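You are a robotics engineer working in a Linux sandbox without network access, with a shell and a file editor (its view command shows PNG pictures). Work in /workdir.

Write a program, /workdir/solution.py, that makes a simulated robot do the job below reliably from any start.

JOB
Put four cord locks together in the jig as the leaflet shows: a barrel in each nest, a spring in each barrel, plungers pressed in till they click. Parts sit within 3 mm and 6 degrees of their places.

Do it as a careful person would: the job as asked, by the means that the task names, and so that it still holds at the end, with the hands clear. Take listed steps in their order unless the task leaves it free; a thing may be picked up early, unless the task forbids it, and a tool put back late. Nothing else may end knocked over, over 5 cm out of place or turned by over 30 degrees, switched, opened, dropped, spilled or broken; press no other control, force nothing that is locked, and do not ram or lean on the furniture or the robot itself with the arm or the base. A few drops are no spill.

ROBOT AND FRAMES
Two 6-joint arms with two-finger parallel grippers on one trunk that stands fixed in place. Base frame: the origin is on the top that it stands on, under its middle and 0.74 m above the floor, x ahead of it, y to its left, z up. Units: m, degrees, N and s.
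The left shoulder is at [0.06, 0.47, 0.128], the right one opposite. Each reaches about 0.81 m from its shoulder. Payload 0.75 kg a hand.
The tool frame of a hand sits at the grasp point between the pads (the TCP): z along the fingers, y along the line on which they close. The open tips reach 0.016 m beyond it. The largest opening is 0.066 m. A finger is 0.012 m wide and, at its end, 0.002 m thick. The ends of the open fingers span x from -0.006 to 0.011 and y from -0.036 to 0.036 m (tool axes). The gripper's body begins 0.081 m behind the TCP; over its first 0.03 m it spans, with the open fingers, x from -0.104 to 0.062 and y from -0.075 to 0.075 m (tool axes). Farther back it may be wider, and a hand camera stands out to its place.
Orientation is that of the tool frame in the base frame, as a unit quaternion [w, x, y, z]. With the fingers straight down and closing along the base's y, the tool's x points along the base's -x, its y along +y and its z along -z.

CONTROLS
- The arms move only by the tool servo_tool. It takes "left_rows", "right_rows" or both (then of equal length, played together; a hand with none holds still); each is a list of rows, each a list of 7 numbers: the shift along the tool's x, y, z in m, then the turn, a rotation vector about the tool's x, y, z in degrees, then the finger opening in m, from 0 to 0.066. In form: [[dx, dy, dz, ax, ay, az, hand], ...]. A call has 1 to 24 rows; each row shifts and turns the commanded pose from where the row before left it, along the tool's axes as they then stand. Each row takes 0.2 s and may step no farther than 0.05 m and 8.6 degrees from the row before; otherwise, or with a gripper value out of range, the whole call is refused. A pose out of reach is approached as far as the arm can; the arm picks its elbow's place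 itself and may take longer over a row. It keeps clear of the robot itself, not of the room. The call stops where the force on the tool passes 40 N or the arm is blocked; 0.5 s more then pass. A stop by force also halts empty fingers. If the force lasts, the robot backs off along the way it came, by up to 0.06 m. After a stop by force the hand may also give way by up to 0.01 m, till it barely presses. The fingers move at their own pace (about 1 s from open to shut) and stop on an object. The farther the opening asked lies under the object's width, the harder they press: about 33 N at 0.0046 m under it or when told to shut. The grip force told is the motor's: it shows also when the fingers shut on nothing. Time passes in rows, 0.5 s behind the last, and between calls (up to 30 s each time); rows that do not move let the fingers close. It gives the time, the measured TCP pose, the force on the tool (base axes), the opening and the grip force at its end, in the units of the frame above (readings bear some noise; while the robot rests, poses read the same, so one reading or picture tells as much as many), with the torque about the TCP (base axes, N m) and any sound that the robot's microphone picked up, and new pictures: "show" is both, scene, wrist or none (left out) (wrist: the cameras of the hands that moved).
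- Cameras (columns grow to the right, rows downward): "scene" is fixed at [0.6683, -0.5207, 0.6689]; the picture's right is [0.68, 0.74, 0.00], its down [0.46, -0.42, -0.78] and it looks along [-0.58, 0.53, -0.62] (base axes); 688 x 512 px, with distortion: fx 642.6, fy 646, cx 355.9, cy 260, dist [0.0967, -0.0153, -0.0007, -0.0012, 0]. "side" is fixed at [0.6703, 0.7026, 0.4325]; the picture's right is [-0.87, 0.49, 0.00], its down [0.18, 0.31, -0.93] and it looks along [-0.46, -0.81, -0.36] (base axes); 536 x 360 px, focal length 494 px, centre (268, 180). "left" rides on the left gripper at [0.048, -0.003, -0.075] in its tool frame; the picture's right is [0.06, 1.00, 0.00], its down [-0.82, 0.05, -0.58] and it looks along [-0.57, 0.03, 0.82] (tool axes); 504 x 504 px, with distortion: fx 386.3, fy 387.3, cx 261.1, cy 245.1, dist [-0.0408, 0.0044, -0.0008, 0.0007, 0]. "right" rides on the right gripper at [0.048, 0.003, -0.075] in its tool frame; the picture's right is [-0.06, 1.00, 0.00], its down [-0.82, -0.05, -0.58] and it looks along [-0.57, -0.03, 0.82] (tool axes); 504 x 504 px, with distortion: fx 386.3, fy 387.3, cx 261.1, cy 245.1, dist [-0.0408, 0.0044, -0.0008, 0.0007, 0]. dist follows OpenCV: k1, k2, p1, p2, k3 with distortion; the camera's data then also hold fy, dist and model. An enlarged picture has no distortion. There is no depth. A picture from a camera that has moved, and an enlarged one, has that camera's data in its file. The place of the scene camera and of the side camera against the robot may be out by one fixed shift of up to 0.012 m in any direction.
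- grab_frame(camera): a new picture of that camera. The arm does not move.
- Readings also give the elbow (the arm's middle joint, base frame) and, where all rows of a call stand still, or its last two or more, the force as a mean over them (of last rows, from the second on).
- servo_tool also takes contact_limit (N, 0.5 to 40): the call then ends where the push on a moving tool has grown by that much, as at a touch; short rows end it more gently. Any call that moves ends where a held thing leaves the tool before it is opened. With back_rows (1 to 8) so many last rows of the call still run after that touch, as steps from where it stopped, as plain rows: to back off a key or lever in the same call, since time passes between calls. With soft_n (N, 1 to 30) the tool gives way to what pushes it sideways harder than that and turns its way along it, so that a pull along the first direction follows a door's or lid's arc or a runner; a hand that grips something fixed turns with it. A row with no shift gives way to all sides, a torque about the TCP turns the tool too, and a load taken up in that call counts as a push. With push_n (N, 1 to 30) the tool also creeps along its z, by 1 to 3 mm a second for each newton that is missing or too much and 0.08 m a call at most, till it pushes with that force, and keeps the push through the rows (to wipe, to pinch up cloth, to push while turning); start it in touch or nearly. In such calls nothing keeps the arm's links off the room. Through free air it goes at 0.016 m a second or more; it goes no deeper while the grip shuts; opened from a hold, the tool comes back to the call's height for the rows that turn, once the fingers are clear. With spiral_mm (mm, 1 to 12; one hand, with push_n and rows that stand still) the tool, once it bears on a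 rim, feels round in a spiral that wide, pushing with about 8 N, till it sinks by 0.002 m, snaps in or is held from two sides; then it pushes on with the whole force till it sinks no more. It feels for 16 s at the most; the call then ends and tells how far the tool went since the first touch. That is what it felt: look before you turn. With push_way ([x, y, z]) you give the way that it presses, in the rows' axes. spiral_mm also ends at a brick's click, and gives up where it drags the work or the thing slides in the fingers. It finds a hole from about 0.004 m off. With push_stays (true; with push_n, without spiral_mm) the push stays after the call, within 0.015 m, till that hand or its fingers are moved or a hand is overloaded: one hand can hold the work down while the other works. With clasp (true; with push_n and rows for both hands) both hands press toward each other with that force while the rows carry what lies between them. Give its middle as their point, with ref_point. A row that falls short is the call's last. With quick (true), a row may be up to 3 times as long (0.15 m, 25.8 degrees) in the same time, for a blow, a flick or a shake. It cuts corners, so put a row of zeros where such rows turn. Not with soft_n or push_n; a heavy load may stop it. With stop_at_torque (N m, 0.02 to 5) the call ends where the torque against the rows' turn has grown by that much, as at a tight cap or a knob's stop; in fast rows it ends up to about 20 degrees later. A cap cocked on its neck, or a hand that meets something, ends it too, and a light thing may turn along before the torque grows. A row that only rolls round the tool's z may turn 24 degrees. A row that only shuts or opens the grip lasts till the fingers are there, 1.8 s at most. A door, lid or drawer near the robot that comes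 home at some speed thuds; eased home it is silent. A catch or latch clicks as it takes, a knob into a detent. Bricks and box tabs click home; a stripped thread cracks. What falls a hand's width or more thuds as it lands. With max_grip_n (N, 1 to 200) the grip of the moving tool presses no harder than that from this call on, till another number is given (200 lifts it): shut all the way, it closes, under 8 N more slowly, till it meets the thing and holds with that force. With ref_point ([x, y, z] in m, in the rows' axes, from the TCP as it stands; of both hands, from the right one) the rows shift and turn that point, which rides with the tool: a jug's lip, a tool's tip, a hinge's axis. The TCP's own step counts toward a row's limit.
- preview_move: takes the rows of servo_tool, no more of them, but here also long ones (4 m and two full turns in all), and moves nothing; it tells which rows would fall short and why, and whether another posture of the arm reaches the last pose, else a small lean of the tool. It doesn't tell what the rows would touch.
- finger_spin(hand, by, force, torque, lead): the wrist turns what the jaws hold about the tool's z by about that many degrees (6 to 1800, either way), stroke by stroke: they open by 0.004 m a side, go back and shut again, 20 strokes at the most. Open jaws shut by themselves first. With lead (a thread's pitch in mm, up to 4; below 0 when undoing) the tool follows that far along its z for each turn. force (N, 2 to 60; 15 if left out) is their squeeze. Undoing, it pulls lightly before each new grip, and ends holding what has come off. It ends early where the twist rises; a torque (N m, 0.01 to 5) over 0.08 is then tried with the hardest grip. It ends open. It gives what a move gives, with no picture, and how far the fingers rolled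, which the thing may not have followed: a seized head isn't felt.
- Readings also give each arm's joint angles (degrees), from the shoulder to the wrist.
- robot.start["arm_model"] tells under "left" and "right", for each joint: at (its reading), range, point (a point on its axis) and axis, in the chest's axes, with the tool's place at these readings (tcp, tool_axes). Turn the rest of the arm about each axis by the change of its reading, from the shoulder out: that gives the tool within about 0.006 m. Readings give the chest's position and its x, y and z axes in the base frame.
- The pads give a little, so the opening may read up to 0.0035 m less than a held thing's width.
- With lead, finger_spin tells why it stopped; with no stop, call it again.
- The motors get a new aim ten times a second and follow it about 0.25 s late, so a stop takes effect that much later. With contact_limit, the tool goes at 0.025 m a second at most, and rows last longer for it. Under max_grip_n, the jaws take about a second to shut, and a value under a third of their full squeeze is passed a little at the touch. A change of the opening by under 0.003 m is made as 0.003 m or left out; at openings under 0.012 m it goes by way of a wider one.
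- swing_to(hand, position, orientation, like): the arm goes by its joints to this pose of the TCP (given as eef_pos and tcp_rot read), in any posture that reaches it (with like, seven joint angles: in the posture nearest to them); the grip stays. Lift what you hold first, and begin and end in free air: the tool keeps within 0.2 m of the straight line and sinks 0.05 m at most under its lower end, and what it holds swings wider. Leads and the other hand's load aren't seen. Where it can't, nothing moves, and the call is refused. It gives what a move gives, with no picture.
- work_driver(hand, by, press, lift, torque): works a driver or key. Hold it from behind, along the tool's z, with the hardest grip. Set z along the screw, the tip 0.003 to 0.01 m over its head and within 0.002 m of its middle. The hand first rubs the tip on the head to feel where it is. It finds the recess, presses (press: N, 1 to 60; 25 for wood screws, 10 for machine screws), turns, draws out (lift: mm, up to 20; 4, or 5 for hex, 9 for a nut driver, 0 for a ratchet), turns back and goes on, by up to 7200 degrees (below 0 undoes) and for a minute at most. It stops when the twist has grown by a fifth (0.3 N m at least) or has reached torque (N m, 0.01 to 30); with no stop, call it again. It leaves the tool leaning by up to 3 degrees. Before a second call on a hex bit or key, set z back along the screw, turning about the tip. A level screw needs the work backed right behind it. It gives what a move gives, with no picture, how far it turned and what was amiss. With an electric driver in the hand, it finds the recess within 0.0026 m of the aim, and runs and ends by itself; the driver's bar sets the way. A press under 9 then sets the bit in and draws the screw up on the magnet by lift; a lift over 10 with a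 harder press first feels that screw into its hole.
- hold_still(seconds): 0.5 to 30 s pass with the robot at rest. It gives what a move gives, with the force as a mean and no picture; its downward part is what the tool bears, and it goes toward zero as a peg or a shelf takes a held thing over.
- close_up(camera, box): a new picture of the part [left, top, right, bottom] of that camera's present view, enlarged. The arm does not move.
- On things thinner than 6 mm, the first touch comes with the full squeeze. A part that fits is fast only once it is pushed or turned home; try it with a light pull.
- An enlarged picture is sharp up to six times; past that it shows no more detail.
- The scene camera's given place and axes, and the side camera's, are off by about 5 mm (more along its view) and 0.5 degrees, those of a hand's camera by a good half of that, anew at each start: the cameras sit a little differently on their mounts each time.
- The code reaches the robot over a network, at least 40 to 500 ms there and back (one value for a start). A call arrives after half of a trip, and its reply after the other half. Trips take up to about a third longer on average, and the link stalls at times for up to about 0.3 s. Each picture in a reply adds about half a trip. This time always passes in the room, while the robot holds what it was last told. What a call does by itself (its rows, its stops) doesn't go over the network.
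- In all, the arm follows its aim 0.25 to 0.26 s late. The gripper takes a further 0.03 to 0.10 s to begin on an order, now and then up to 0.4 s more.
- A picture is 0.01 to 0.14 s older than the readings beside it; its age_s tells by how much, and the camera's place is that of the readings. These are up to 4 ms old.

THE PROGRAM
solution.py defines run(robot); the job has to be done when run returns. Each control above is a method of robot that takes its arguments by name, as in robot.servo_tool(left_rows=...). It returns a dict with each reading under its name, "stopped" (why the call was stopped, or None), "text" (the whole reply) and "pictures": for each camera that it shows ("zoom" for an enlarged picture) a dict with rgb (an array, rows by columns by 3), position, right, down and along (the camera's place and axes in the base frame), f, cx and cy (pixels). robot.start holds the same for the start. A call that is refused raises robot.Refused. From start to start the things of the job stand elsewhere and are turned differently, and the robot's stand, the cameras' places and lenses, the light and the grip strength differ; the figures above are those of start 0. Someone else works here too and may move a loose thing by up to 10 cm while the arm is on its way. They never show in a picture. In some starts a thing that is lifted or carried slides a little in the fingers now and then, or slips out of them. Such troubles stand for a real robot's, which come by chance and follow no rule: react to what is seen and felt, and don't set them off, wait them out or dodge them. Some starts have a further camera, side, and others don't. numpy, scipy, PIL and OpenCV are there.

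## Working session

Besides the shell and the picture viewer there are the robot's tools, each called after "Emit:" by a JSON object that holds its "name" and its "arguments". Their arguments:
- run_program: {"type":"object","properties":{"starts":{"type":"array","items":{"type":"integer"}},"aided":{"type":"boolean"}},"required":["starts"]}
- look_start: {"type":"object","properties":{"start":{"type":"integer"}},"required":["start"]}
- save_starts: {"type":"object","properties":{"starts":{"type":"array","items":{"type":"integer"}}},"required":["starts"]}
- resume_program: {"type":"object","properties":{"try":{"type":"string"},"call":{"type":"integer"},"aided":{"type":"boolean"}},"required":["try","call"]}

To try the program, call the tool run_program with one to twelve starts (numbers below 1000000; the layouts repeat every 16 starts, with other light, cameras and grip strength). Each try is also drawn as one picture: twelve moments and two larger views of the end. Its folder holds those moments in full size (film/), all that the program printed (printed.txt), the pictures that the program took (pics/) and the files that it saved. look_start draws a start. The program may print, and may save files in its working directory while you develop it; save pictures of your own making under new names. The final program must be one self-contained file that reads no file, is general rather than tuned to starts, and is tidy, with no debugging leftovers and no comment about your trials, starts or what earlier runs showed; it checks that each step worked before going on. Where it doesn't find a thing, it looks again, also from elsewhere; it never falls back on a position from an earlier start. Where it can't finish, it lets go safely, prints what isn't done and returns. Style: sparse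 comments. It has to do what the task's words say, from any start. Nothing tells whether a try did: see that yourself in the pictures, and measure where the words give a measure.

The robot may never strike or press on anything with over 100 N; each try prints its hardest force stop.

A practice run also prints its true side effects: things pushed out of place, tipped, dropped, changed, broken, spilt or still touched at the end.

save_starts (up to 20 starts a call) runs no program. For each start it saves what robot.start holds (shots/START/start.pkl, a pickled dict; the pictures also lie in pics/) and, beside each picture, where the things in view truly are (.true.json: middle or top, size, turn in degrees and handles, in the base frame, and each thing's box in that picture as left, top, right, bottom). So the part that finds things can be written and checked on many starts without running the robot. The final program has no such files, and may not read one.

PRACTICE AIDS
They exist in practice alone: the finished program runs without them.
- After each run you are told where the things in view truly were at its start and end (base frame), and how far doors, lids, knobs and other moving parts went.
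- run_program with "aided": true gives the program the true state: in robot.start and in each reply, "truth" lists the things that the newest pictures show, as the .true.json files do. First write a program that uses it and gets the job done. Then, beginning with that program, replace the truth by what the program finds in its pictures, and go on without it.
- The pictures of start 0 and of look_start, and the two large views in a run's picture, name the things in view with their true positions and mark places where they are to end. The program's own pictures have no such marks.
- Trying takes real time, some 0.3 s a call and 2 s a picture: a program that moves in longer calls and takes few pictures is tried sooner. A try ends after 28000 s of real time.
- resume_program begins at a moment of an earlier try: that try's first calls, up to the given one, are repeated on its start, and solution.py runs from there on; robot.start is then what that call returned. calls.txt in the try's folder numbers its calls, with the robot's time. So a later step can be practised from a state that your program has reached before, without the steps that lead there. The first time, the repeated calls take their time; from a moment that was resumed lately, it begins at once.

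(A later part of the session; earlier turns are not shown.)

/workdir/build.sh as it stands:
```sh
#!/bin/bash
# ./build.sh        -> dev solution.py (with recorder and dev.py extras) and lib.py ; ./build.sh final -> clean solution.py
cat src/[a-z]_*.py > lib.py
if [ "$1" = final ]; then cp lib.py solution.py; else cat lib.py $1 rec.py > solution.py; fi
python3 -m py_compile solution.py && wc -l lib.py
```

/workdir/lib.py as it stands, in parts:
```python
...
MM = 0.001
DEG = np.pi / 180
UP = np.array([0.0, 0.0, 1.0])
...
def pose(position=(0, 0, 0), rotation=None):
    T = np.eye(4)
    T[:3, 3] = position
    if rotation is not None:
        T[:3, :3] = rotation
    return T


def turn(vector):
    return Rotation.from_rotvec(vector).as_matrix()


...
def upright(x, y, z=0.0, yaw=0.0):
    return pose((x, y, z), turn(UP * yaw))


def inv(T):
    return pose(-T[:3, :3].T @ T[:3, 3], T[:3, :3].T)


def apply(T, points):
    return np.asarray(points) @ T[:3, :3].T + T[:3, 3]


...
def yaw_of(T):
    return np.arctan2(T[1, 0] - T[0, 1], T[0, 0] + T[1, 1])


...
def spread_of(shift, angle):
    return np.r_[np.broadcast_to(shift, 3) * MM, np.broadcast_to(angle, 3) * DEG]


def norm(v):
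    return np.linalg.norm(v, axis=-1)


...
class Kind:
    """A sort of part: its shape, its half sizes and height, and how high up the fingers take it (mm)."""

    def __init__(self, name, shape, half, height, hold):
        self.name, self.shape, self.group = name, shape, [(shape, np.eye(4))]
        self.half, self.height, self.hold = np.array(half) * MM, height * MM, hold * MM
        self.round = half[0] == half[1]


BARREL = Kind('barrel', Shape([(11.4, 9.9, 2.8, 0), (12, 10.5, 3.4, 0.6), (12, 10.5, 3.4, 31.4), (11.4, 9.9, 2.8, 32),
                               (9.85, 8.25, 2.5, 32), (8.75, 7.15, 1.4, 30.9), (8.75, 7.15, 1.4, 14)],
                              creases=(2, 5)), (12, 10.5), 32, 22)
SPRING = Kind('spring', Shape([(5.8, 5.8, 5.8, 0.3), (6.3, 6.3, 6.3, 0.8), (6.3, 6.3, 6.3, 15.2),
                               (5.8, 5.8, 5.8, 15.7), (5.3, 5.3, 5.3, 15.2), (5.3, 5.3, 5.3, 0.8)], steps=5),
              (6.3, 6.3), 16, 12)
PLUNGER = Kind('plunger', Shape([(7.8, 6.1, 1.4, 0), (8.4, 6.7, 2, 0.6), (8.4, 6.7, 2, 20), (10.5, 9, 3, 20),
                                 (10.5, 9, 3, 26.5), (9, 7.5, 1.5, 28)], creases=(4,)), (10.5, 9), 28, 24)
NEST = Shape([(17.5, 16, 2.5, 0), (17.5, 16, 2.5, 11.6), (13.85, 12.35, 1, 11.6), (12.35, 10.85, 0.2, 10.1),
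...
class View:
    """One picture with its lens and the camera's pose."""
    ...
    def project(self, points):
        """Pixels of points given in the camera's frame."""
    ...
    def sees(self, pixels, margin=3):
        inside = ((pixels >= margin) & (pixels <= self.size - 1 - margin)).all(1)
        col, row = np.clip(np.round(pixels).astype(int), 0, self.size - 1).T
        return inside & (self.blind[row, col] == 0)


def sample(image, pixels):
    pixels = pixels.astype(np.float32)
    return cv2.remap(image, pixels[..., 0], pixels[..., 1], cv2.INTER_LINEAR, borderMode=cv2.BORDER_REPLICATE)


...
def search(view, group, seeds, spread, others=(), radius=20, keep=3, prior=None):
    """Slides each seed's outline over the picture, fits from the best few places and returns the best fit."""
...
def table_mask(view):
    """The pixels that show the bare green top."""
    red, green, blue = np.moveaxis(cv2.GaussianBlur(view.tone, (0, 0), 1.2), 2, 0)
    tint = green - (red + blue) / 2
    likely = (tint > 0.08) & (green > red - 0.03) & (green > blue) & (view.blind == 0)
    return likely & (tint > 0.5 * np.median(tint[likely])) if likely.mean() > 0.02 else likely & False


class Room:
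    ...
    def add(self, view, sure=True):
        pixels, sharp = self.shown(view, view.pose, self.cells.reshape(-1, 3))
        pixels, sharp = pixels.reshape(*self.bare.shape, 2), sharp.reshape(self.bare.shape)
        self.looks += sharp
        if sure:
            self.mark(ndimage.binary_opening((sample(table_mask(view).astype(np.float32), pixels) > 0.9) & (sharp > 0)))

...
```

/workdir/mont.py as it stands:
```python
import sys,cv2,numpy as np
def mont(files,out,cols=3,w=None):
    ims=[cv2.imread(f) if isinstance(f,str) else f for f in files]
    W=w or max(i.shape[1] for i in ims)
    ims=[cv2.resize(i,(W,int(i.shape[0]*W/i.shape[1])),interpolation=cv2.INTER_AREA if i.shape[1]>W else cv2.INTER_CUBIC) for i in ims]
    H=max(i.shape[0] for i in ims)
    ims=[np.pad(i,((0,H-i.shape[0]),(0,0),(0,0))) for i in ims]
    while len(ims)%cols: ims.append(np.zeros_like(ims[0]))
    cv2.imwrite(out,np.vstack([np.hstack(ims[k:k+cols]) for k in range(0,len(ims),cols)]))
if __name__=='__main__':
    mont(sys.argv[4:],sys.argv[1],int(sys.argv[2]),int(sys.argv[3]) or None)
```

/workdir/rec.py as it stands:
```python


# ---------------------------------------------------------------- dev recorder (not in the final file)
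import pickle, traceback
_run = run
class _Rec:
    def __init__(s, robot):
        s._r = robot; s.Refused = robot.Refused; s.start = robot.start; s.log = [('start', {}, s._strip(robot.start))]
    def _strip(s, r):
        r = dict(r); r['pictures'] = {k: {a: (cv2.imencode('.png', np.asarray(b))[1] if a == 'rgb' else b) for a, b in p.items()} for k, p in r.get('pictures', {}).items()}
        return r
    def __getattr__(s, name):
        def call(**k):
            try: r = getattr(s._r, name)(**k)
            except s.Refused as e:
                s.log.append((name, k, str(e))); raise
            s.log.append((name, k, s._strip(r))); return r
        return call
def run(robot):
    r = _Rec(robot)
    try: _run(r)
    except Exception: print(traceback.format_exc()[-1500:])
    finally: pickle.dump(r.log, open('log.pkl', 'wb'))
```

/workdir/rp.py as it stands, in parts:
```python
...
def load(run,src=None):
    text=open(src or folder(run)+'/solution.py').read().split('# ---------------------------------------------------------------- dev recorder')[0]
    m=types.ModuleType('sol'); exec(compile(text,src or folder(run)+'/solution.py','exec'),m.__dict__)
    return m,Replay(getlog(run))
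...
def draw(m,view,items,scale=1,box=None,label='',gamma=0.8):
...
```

View /workdir/tmp/o.png

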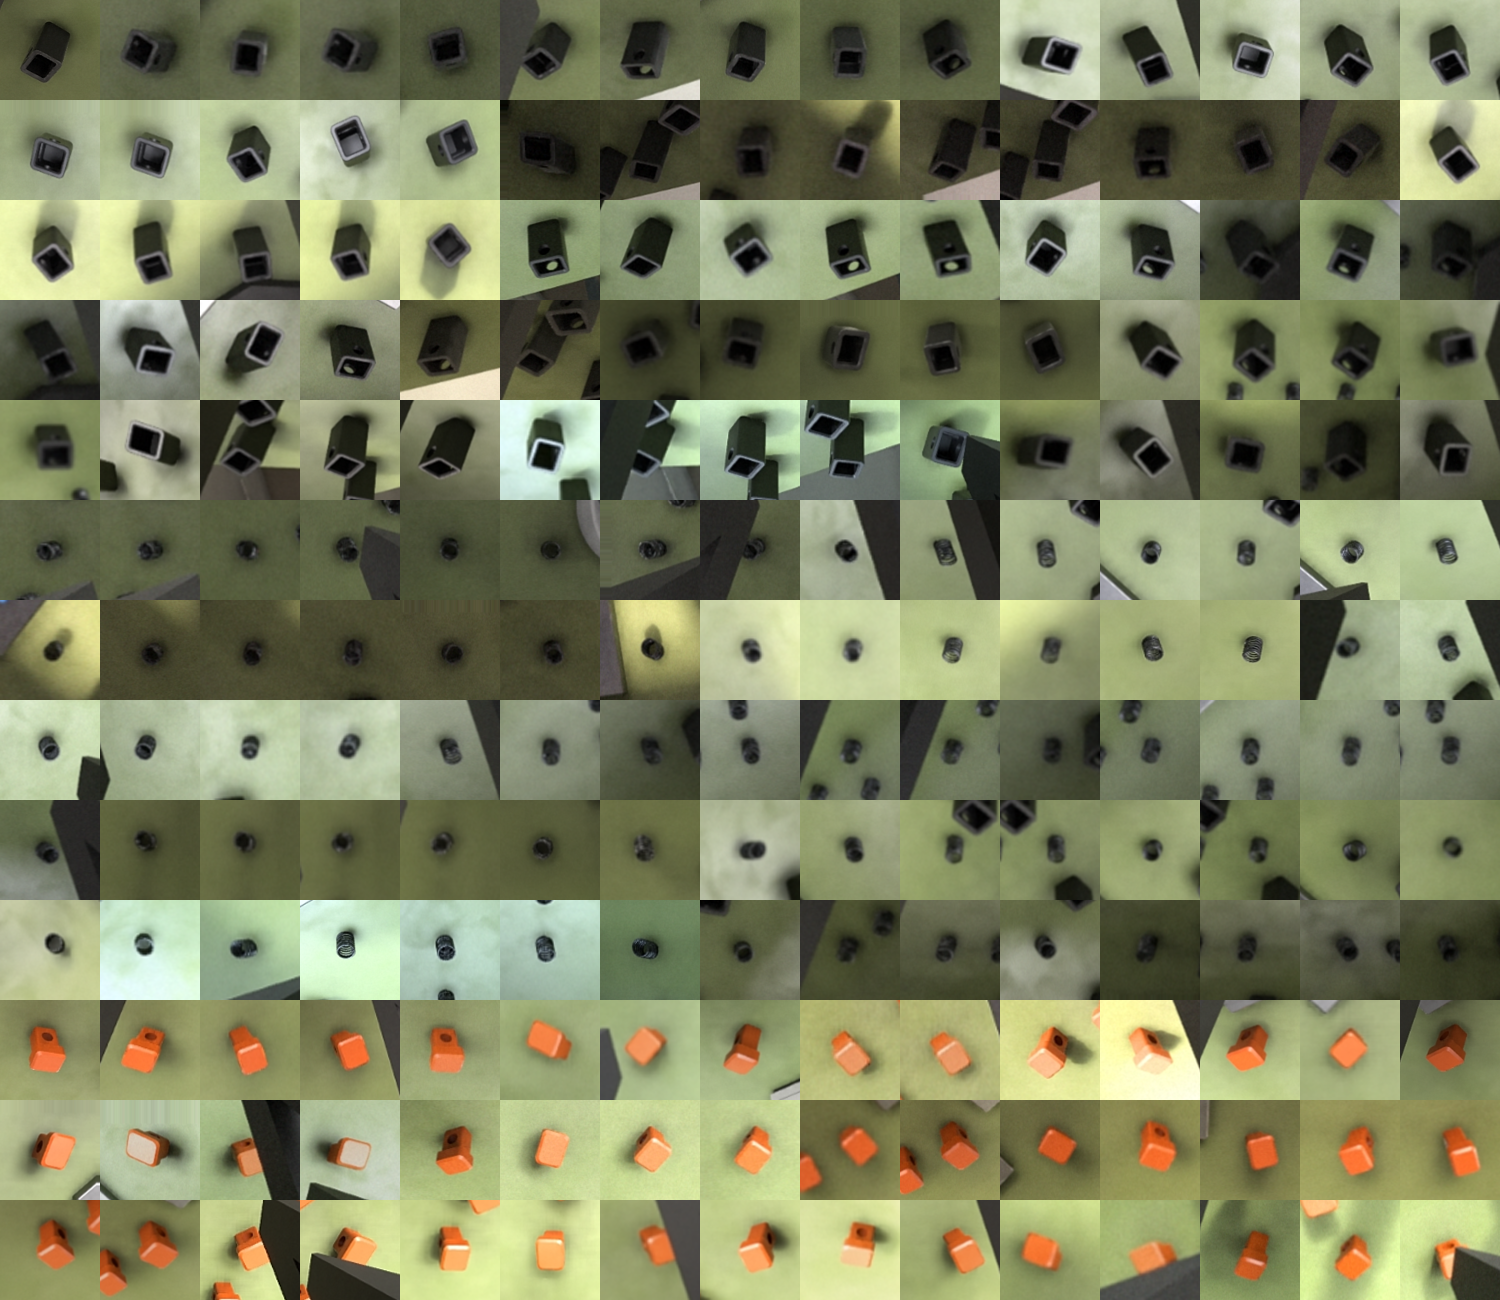

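```bash
cd /workdir && python3 - <<'E'
s=open('src/b_shape.py').read()
s=s.replace('''        self.round = half[0] == half[1]
''','''        self.round = half[0] == half[1]
        self.middle = UP * self.height / 2
        tipped = [(0, 0, 0), (90, 0, 0)] + ([] if self.round else [(0, 90, 0), (180, 0, 0)])
        self.rests = []
        for R in turn(np.array(tipped) * DEG):
            self.rests.append(pose(-R @ self.middle - UP * ((shape.vertices - self.middle) @ R[2]).min(), R))
''')
open('src/b_shape.py','w').write(s)
E
cat > src/g_parts.py <<'E'


# ---------------------------------------------------------------- loose parts

def disc(diameter):
    return cv2.getStructuringElement(cv2.MORPH_ELLIPSE, (int(diameter) | 1,) * 2)


def spot_parts(view, cell=1.5):
    """Dark or orange patches of the parts' widths in the picture as seen from straight above."""
    steps = np.arange(-330, 330, cell) * MM
    cells = np.stack(np.meshgrid(view.pose[0, 3] + steps, view.pose[1, 3] + steps, 0.012, indexing='ij'), -1)[:, :, 0]
    points = apply(inv(view.pose), cells.reshape(-1, 3))
    pixels = view.project(points)
    seen = view.sees(pixels) & (points[:, 2] > 0) & (norm(points) < min(0.46, 2.2 * view.pose[2, 3]))
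    seen = seen.reshape(cells.shape[:2])
    red, green, blue = np.moveaxis(sample(view.tone, pixels.reshape(*seen.shape, 2)), 2, 0)
    light = np.where(seen, green, 0).astype(np.float32)
    narrow, wide = (cv2.morphologyEx(light, cv2.MORPH_BLACKHAT, disc(size / cell)) * seen for size in (21, 44))
    orange = np.clip(np.minimum(red - green, red - blue - 0.15), 0, 0.4) * seen
    for kind, image, blur, least in ((PLUNGER, orange, 6, 0.12), (BARREL, wide, 8, 0.22), (SPRING, narrow, 4, 0.13)):
        image = cv2.GaussianBlur(image, (0, 0), blur / cell)
        peaks = (image == cv2.dilate(image, disc(3.5 * blur / cell))) & (image > least) & seen
        for spot in cells[peaks][np.argsort(-image[peaks])]:
            yield kind, spot


def stands_out(view, table, kind, T):
    """How far the picture shows the part's colour inside its outline and something else, best the top, around it."""
    pixels = view.project(apply(T, kind.shape.vertices))
    body = cv2.fillConvexPoly(np.zeros(view.blind.shape, np.uint8), cv2.convexHull(np.int32(pixels + 0.5)), 1)
    size = view.f[0] * MM / T[2, 3]
    inside = (cv2.erode(body, disc(2 * size + 2)) > 0) & (view.blind == 0)
    around = (cv2.dilate(body, disc(9 * size + 4)) > cv2.dilate(body, disc(3 * size + 2))) & (view.blind == 0)
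    if inside.sum() < 20 or around.sum() < 20:
        return 0, 0
    red, green, blue = np.moveaxis(view.tone, 2, 0)
    if kind is PLUNGER:
        alike = red - green > 0.12
    else:
        alike = (green < (np.percentile(green[around], 60) + np.percentile(green[inside], 35)) / 2) & (red - green < 0.15)
    return alike[inside].mean() - alike[around].mean(), table[around].mean()


class Part:
    """A loose part as one picture shows it."""

    def __init__(self, kind, view, fit):
        self.kind, self.T, self.support = kind, view.pose @ fit.T, fit.support
        self.middle, self.distance = apply(self.T, kind.middle), norm(fit.T[:3, 3])
        self.standing = abs(self.T[2, 2]) > 0.9 if kind.round else self.T[2, 2] > 0.9


def fit_part(view, kind, spot, floor, rests, others=()):
    """The best fit of a part that rests near a spot in one of the given ways."""
    fits = []
    for rest in rests:
        level = abs(rest[2, 2]) > 0.5
        yaws = [0] if kind.round and level else np.arange(0, 180 if level or kind.round else 360, 20) * DEG
        height = floor + apply(rest, kind.middle)[2]
        eye = view.pose[:3, 3]
        x, y, _ = eye + (spot - eye) * (height - eye[2]) / (spot[2] - eye[2])
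        fits.append(search(view, [(kind.shape, rest)], [inv(view.pose) @ upright(x, y, floor, yaw) for yaw in yaws],
                           spread_of((8, 8, 2.5), (1, 1, 15) if level else (3, 3, 15)), others,
                           radius=min(int(view.f[0] * 7 * MM / norm(spot - eye)), 40)))
        if fits[-1]:
            fits[-1].T = fits[-1].T @ rest
    return max(filter(None, fits), key=lambda fit: fit.support, default=None)
E
./build.sh && cat > tmp/ev1.py <<'E'
from rp import *
import lib as m,sys
D=pickle.load(open('tmp/views.pkl','rb'))[int(sys.argv[1])::2]
R=[];miss=[]
t0=time.time()
for i,d in enumerate(D):
    v=m.View(d['pic']); v.blind=d['blind']; v.pose=d['final']; table=m.table_mask(v)
    T=[(t['name'].split()[-1],np.array(t['centre']),t['yaw']) for t in d['truth'] if t['name'].split()[-1] in('barrel','spring','plunger')]
    got=set()
    for kind,spot in m.spot_parts(v):
        loc=m.apply(m.inv(d['jig']),spot)
        if abs(loc[0])<0.11 and abs(loc[1])<0.025: continue
        f=m.fit_part(v,kind,spot,0,kind.rests[:1])
        if not f: continue
        p=m.Part(kind,v,f); c,g=m.stands_out(v,table,kind,f.T)
        j=int(np.argmin([m.norm(p.middle[:2]-t[1][:2]) for t in T])); e=m.norm(p.middle[:2]-T[j][1][:2])
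        lab=T[j][0] if e<0.012 else ('near' if e<0.025 else 'none')
        if lab==kind.name: got.add(j)
        R.append(dict(run=d['run'],n=d['n'],kind=kind.name,lab=lab,sup=f.support,cnt=f.count,c=c,g=g,e=e,dist=p.distance,dyaw=(m.yaw_of(p.T)/m.DEG-T[j][2]+90)%180-90,T=f.T,z=p.T[2,3],mid=p.middle))
    for j,t in enumerate(T):
        p=m.apply(m.inv(v.pose),[t[1]]); px=v.project(p)
        if j not in got and p[0,2]>0 and v.sees(px,25)[0] and m.norm(p)[0]<0.43: miss.append((d['run'],d['n'],t[0],px[0].round(),round(m.norm(p)[0],2)))
print(time.time()-t0,len(D),len(R)); pickle.dump((R,miss),open(f'tmp/ev{sys.argv[1]}.pkl','wb'))
E
(./py tmp/ev1.py 0 & ./py tmp/ev1.py 1; wait); cat > tmp/ev2.py <<'E'
from rp import *
R=[];M=[]
for i in (0,1):
    r,ms=pickle.load(open(f'tmp/ev{i}.pkl','rb')); R+=r; M+=ms
print(len(M),M)
for k in('barrel','spring','plunger'):
    for lab in('barrel','spring','plunger','near','none'):
        r=[x for x in R if x['kind']==k and x['lab']==lab]
        if r: print(k,lab,len(r),*[(q,np.percentile([x[q] for x in r],[2,10,50,90,98])) for q in('sup','c','g')])
    r=[x for x in R if x['kind']==k and x['lab']==k]
    print('   e',np.percentile([x['e']*1000 for x in r],[50,90,98]),'yaw',np.percentile([abs(x['dyaw']) for x in r],[50,80,90,98]),'z',np.percentile([x['z']*1000 for x in r],[2,50,98]))
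E
./py tmp/ev2.py
```

```text
924 lib.py
88.59918880462646 90 2154
94.08306789398193 91 2259
14 [('007_start11', 13, 'barrel', array([ 34., 437.]), np.float64(0.32)), ('008_start10', 34, 'barrel', array([ 77., 440.]), np.float64(0.36)), ('008_start13', 13, 'barrel', array([ 80., 398.]), np.float64(0.27)), ('008_start0', 13, 'barrel', array([102., 432.]), np.float64(0.29)), ('008_start0', 27, 'barrel', array([108., 284.]), np.float64(0.32)), ('008_start0', 31, 'barrel', array([193., 428.]), np.float64(0.29)), ('008_start13', 37, 'barrel', array([183., 354.]), np.float64(0.25)), ('008_start13', 37, 'barrel', array([152., 395.]), np.float64(0.29)), ('008_start6', 9, 'barrel', array([ 97., 283.]), np.float64(0.35)), ('008_start6', 13, 'barrel', array([212., 432.]), np.float64(0.32)), ('008_start6', 13, 'barrel', array([ 80., 414.]), np.float64(0.33)), ('008_start6', 28, 'barrel', array([100., 337.]), np.float64(0.4)), ('008_start6', 32, 'barrel', array([252., 429.]), np.float64(0.32)), ('008_start8', 19, 'barrel', array([170., 463.]), np.float64(0.37))]
barrel barrel 162 ('sup', array([0.51, 0.6 , 0.73, 0.84, 0.9 ])) ('c', array([0.49, 0.59, 0.79, 0.9 , 0.96])) ('g', array([0.09, 0.67, 1.  , 1.  , 1.  ]))
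barrel spring 107 ('sup', array([0.2 , 0.22, 0.29, 0.38, 0.45])) ('c', array([-0.03,  0.1 ,  0.38,  0.56,  0.6 ])) ('g', array([0.28, 0.8 , 1.  , 1.  , 1.  ]))
barrel plunger 101 ('sup', array([0.28, 0.33, 0.39, 0.46, 0.47])) ('c', array([-0.15, -0.05,  0.09,  0.2 ,  0.23])) ('g', array([0.46, 0.91, 1.  , 1.  , 1.  ]))
barrel near 132 ('sup', array([0.22, 0.26, 0.34, 0.44, 0.5 ])) ('c', array([-0.02,  0.05,  0.31,  0.5 ,  0.57])) ('g', array([0.33, 0.57, 1.  , 1.  , 1.  ]))
barrel none 590 ('sup', array([0.18, 0.25, 0.36, 0.47, 0.54])) ('c', array([-0.17, -0.  ,  0.29,  0.52,  0.64])) ('g', array([0.  , 0.  , 0.  , 0.62, 0.92]))
   e [3.5  5.97 8.5 ] yaw [ 1.67  4.65  9.69 84.74] z [-2.31 -0.55  1.04]
spring barrel 148 ('sup', array([0.36, 0.39, 0.5 , 0.58, 0.61])) ('c', array([0.21, 0.42, 0.57, 0.81, 0.94])) ('g', array([0.04, 0.14, 0.56, 0.82, 0.92]))
spring spring 178 ('sup', array([0.45, 0.52, 0.64, 0.75, 0.85])) ('c', array([0.69, 0.79, 0.91, 0.99, 1.  ])) ('g', array([0.19, 0.86, 1.  , 1.  , 1.  ]))
spring plunger 164 ('sup', array([0.33, 0.39, 0.46, 0.55, 0.62])) ('c', array([-0.25, -0.16, -0.03,  0.03,  0.54])) ('g', array([0.28, 0.36, 0.5 , 0.66, 0.81]))
spring near 192 ('sup', array([0.31, 0.37, 0.48, 0.57, 0.63])) ('c', array([-0.15, -0.02,  0.43,  0.79,  0.95])) ('g', array([0.04, 0.21, 0.53, 0.85, 1.  ]))
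spring none 2358 ('sup', array([0.21, 0.26, 0.37, 0.51, 0.6 ])) ('c', array([-0.52, -0.31,  0.22,  0.56,  0.71])) ('g', array([0.  , 0.  , 0.32, 0.62, 0.78]))
   e [2.71 5.62 7.91] yaw [67.16 81.05 83.54 87.8 ] z [-0.8  -0.36  0.13]
plunger plunger 175 ('sup', array([0.43, 0.56, 0.75, 0.82, 0.88])) ('c', array([0.47, 0.8 , 1.  , 1.  , 1.  ])) ('g', array([0.49, 0.82, 1.  , 1.  , 1.  ]))
plunger near 4 ('sup', array([0.32, 0.34, 0.42, 0.47, 0.48])) ('c', array([0.43, 0.43, 0.47, 0.51, 0.51])) ('g', array([0.96, 0.97, 1.  , 1.  , 1.  ]))
plunger none 102 ('sup', array([0.03, 0.08, 0.41, 0.53, 0.66])) ('c', array([0.01, 0.12, 0.3 , 0.53, 0.82])) ('g', array([0. , 0. , 0. , 0. , 0.2]))
   e [3.53 7.78 9.18] yaw [ 1.27  3.49 10.45 82.22] z [-1.82 -0.    0.78]
```

```bash
cd /workdir && python3 - <<'E'
s=open('src/g_parts.py').read()
s=s.replace('def spot_parts(view, cell=1.5):','def spot_parts(view, table, cell=1.5):')
s=s.replace('''    for kind, image, blur, least in''','''    bare = sample(table.astype(np.float32), pixels.reshape(*seen.shape, 2)) * seen
    on_top = cv2.blur(bare, (35, 35)) > 0.35 * cv2.blur(seen.astype(np.float32), (35, 35))
    for kind, image, blur, least in''').replace("& (image > least) & seen\n","& (image > least) & seen & on_top\n")
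s=s.replace('''def stands_out(view, table, kind, T):
    """How far the picture shows the part's colour inside its outline and something else, best the top, around it."""
    pixels = view.project(apply(T, kind.shape.vertices))
    body = cv2.fillConvexPoly(np.zeros(view.blind.shape, np.uint8), cv2.convexHull(np.int32(pixels + 0.5)), 1)
    size = view.f[0] * MM / T[2, 3]
''','''def silhouette(view, shape, T):
    mask = np.zeros(view.blind.shape, np.uint8)
    if T[2, 3] > 0.03:
        cv2.fillConvexPoly(mask, cv2.convexHull(np.int32(view.project(apply(T, shape.vertices)) + 0.5)), 1)
    return mask


def stands_out(view, table, kind, T):
    """How far the picture shows the part's colour inside its outline and something else, best the top, around it."""
    body, size = silhouette(view, kind.shape, T), view.f[0] * MM / max(T[2, 3], 0.05)
''').replace("        return 0, 0\n","        return 0\n").replace("    return alike[inside].mean() - alike[around].mean(), table[around].mean()","    return alike[inside].mean() - alike[around].mean() + 0.4 * table[around].mean()")
s=s.replace('''        self.standing = abs(self.T[2, 2]) > 0.9 if kind.round else self.T[2, 2] > 0.9
''','''        self.standing = self.T[2, 2] > 0.9

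    def post(self):
        corners = apply(self.T, self.kind.shape.vertices)
        return (*self.middle[:2], norm(corners[:, :2] - self.middle[:2]).max(), corners[:, 2].max())
''')
s+='''

def find_parts(view, taken):
    """The loose parts in a picture, but for what lies within the mask."""
    table, taken, parts = table_mask(view), taken.copy(), []

    def credit(kind, fit):
        return fit.support + stands_out(view, table, kind, fit.T) - kind.bar if fit and fit.support > 0.42 else -1

    for kind, spot in spot_parts(view, table):
        col, row = np.round(view.project(apply(inv(view.pose), [spot]))[0]).astype(int)
        if taken[row, col]:
            continue
        fit = fit_part(view, kind, spot, 0, kind.rests[:1])
        if credit(kind, fit) < 0.35 or fit.support < 0.6:
            other = fit_part(view, kind, spot, 0, kind.rests[1:])
            if credit(kind, other) > credit(kind, fit) + 0.06:
                fit = other
        if credit(kind, fit) > 0:
            parts.append(Part(kind, view, fit))
            taken |= cv2.dilate(silhouette(view, kind.shape, fit.T), disc(5))
    return parts
'''
open('src/g_parts.py','w').write(s)
s=open('src/b_shape.py').read()
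s=s.replace('''    """A sort of part: its shape, its half sizes and height, and how high up the fingers take it (mm)."""

    def __init__(self, name, shape, half, height, hold):
        self.name, self.shape, self.group = name, shape, [(shape, np.eye(4))]
''','''    """A sort of part: its shape, half sizes and height, how high up the fingers take it (mm), and the score
    from which a patch of a picture counts as one."""

    def __init__(self, name, shape, half, height, hold, bar):
        self.name, self.shape, self.bar = name, shape, bar
''').replace("(12, 10.5), 32, 22)","(12, 10.5), 32, 22, 1.4)").replace("(6.3, 6.3), 16, 12)","(6.3, 6.3), 16, 12, 1.55)").replace("(10.5, 9), 28, 24)","(10.5, 9), 28, 24, 1.4)")
open('src/b_shape.py','w').write(s)
E
./build.sh && cat > tmp/ev1.py <<'E'
from rp import *
import lib as m,sys
D=pickle.load(open('tmp/views.pkl','rb'))[int(sys.argv[1])::2]
R=[];miss=[]
t0=time.time()
for i,d in enumerate(D):
    v=m.View(d['pic']); v.blind=d['blind']; v.pose=d['final']
    T=[(t['name'].split()[-1],np.array(t['centre']),t['yaw']) for t in d['truth'] if t['name'].split()[-1] in('barrel','spring','plunger')]
    got=set(); taken=np.zeros_like(v.blind)
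    for n in m.NESTS: taken|=m.silhouette(v,m.NEST,m.inv(v.pose)@d['jig']@n)
    for p in m.find_parts(v,taken):
        j=int(np.argmin([m.norm(p.middle[:2]-t[1][:2]) for t in T])); e=m.norm(p.middle[:2]-T[j][1][:2])
        lab=T[j][0] if e<0.012 else ('near' if e<0.025 else 'none')
        if lab==p.kind.name: got.add(j)
        R.append(dict(run=d['run'],n=d['n'],kind=p.kind.name,lab=lab,sup=p.support,st=p.standing,e=e,dist=p.distance,T=m.inv(v.pose)@p.T,mid=p.middle))
    for j,t in enumerate(T):
        p=m.apply(m.inv(v.pose),[t[1]]); px=v.project(p)
        if j not in got and p[0,2]>0 and v.sees(px,25)[0] and m.norm(p)[0]<0.43: miss.append((d['run'],d['n'],t[0],px[0].round(),round(float(m.norm(p)[0]),2)))
print(time.time()-t0,len(D),len(R)); pickle.dump((R,miss),open(f'tmp/ev{sys.argv[1]}.pkl','wb'))
E
(./py tmp/ev1.py 0 & ./py tmp/ev1.py 1; wait); cat > tmp/ev2.py <<'E'
from rp import *
import collections, lib as m
R=[];M=[]
for i in (0,1):
    r,ms=pickle.load(open(f'tmp/ev{i}.pkl','rb')); R+=r; M+=ms
print(collections.Counter(x[2] for x in M)); print(sorted(collections.Counter((x['kind'],x['lab'],bool(x['st'])) for x in R).items()))
D={(d['run'],d['n']):d for d in pickle.load(open('tmp/views.pkl','rb'))}
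ims=[]
for x in R:
    if x['kind']!=x['lab'] or not x['st']:
        v=m.View(D[x['run'],x['n']]['pic']); k=getattr(m,x['kind'].upper())
        ims.append(cv2.resize(draw(m,v,[([(k.shape,np.eye(4))],x['T'])],3,'auto',''),(150,150))); cv2.putText(ims[-1],'%s %.2f %.2f'%(x['kind'][:3],x['sup'],x['dist']),(2,12),0,0.45,(0,255,255))
print(len(ims)); mont(ims[:60],'tmp/o.png',10,150)
E
./py tmp/ev2.py
```

```text
958 lib.py
116.92330837249756 91 257
117.74954986572266 90 267
Counter({'barrel': 24, 'plunger': 7, 'spring': 3})
[(('barrel', 'barrel', False), 15), (('barrel', 'barrel', True), 133), (('barrel', 'near', False), 5), (('barrel', 'near', True), 3), (('barrel', 'none', False), 5), (('barrel', 'none', True), 1), (('barrel', 'spring', False), 1), (('plunger', 'near', False), 1), (('plunger', 'plunger', False), 6), (('plunger', 'plunger', True), 159), (('spring', 'barrel', False), 4), (('spring', 'near', False), 2), (('spring', 'none', False), 13), (('spring', 'plunger', False), 2), (('spring', 'spring', False), 24), (('spring', 'spring', True), 150)]
82
```

View /workdir/tmp/o.png

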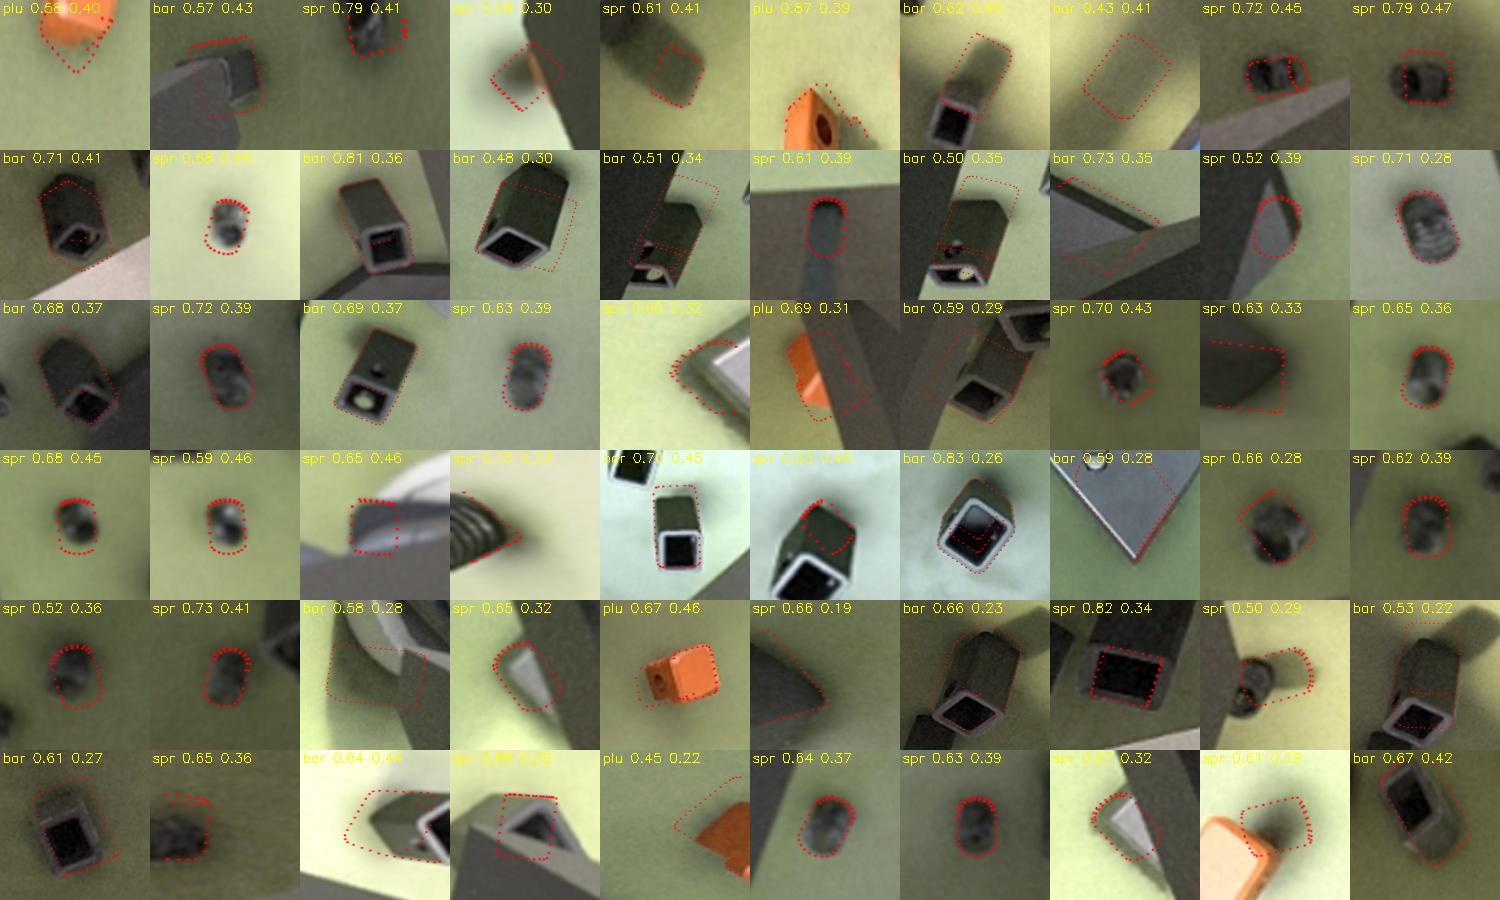

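```bash
cd /workdir && python3 - <<'E'
s=open('src/g_parts.py').read()
a=s.index('    def credit(kind, fit):'); b=s.index('    for kind, spot in spot_parts(view, table):\n        col')
s=s[:a]+'''    def credit(kind, fit):
        if not fit or fit.support < 0.42 or view.sees(view.project(apply(fit.T, kind.shape.vertices))).mean() < 0.7:
            return -1
        return fit.support + stands_out(view, table, kind, fit.T) - kind.bar

'''+s[b:]
s=s.replace('''        if credit(kind, fit) < 0.35 or fit.support < 0.6:
            other = fit_part(view, kind, spot, 0, kind.rests[1:])
            if credit(kind, other) > credit(kind, fit) + 0.06:
                fit = other
        if credit(kind, fit) > 0:
''','''        score, near = credit(kind, fit), norm(spot - view.pose[:3, 3]) < 0.22
        if score < (0.5 if near else 0) and (near or thorough):
            other = fit_part(view, kind, spot, 0, kind.rests[1:])
            if credit(kind, other) > max(score, 0.1) + 0.05 and (score < 0 or evidence(other) > evidence(fit)):
                fit, score = other, credit(kind, other)
        if score > 0:
''').replace("def find_parts(view, taken):","def find_parts(view, taken, thorough=False):")
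s=s.replace("    return max(filter(None, fits), key=lambda fit: fit.support, default=None)","    return max(filter(None, fits), key=evidence, default=None)")
s=s.replace('''def fit_part(''','''def evidence(fit):
    return (fit.support - 0.35) * np.sqrt(fit.count)


def fit_part(''',1)
s=s.replace("alike[around].mean() + 0.4 * table[around].mean()","alike[around].mean() + 0.4 * (table[around].mean() - table[inside].mean())")
open('src/g_parts.py','w').write(s)
s=open('src/b_shape.py').read()
s=s.replace("32, 22, 1.4)","32, 22, 1.3)").replace("16, 12, 1.55)","16, 12, 1.45)")
open('src/b_shape.py','w').write(s)
E
./build.sh; (./py tmp/ev1.py 0 & ./py tmp/ev1.py 1; wait); ./py tmp/ev2.py
```

```text
965 lib.py
52.32855987548828 91 218
53.40808868408203 90 229
Counter({'barrel': 25, 'plunger': 12, 'spring': 5})
[(('barrel', 'barrel', True), 135), (('barrel', 'near', True), 1), (('plunger', 'plunger', True), 141), (('spring', 'barrel', True), 2), (('spring', 'near', True), 2), (('spring', 'spring', False), 1), (('spring', 'spring', True), 165)]
6
```

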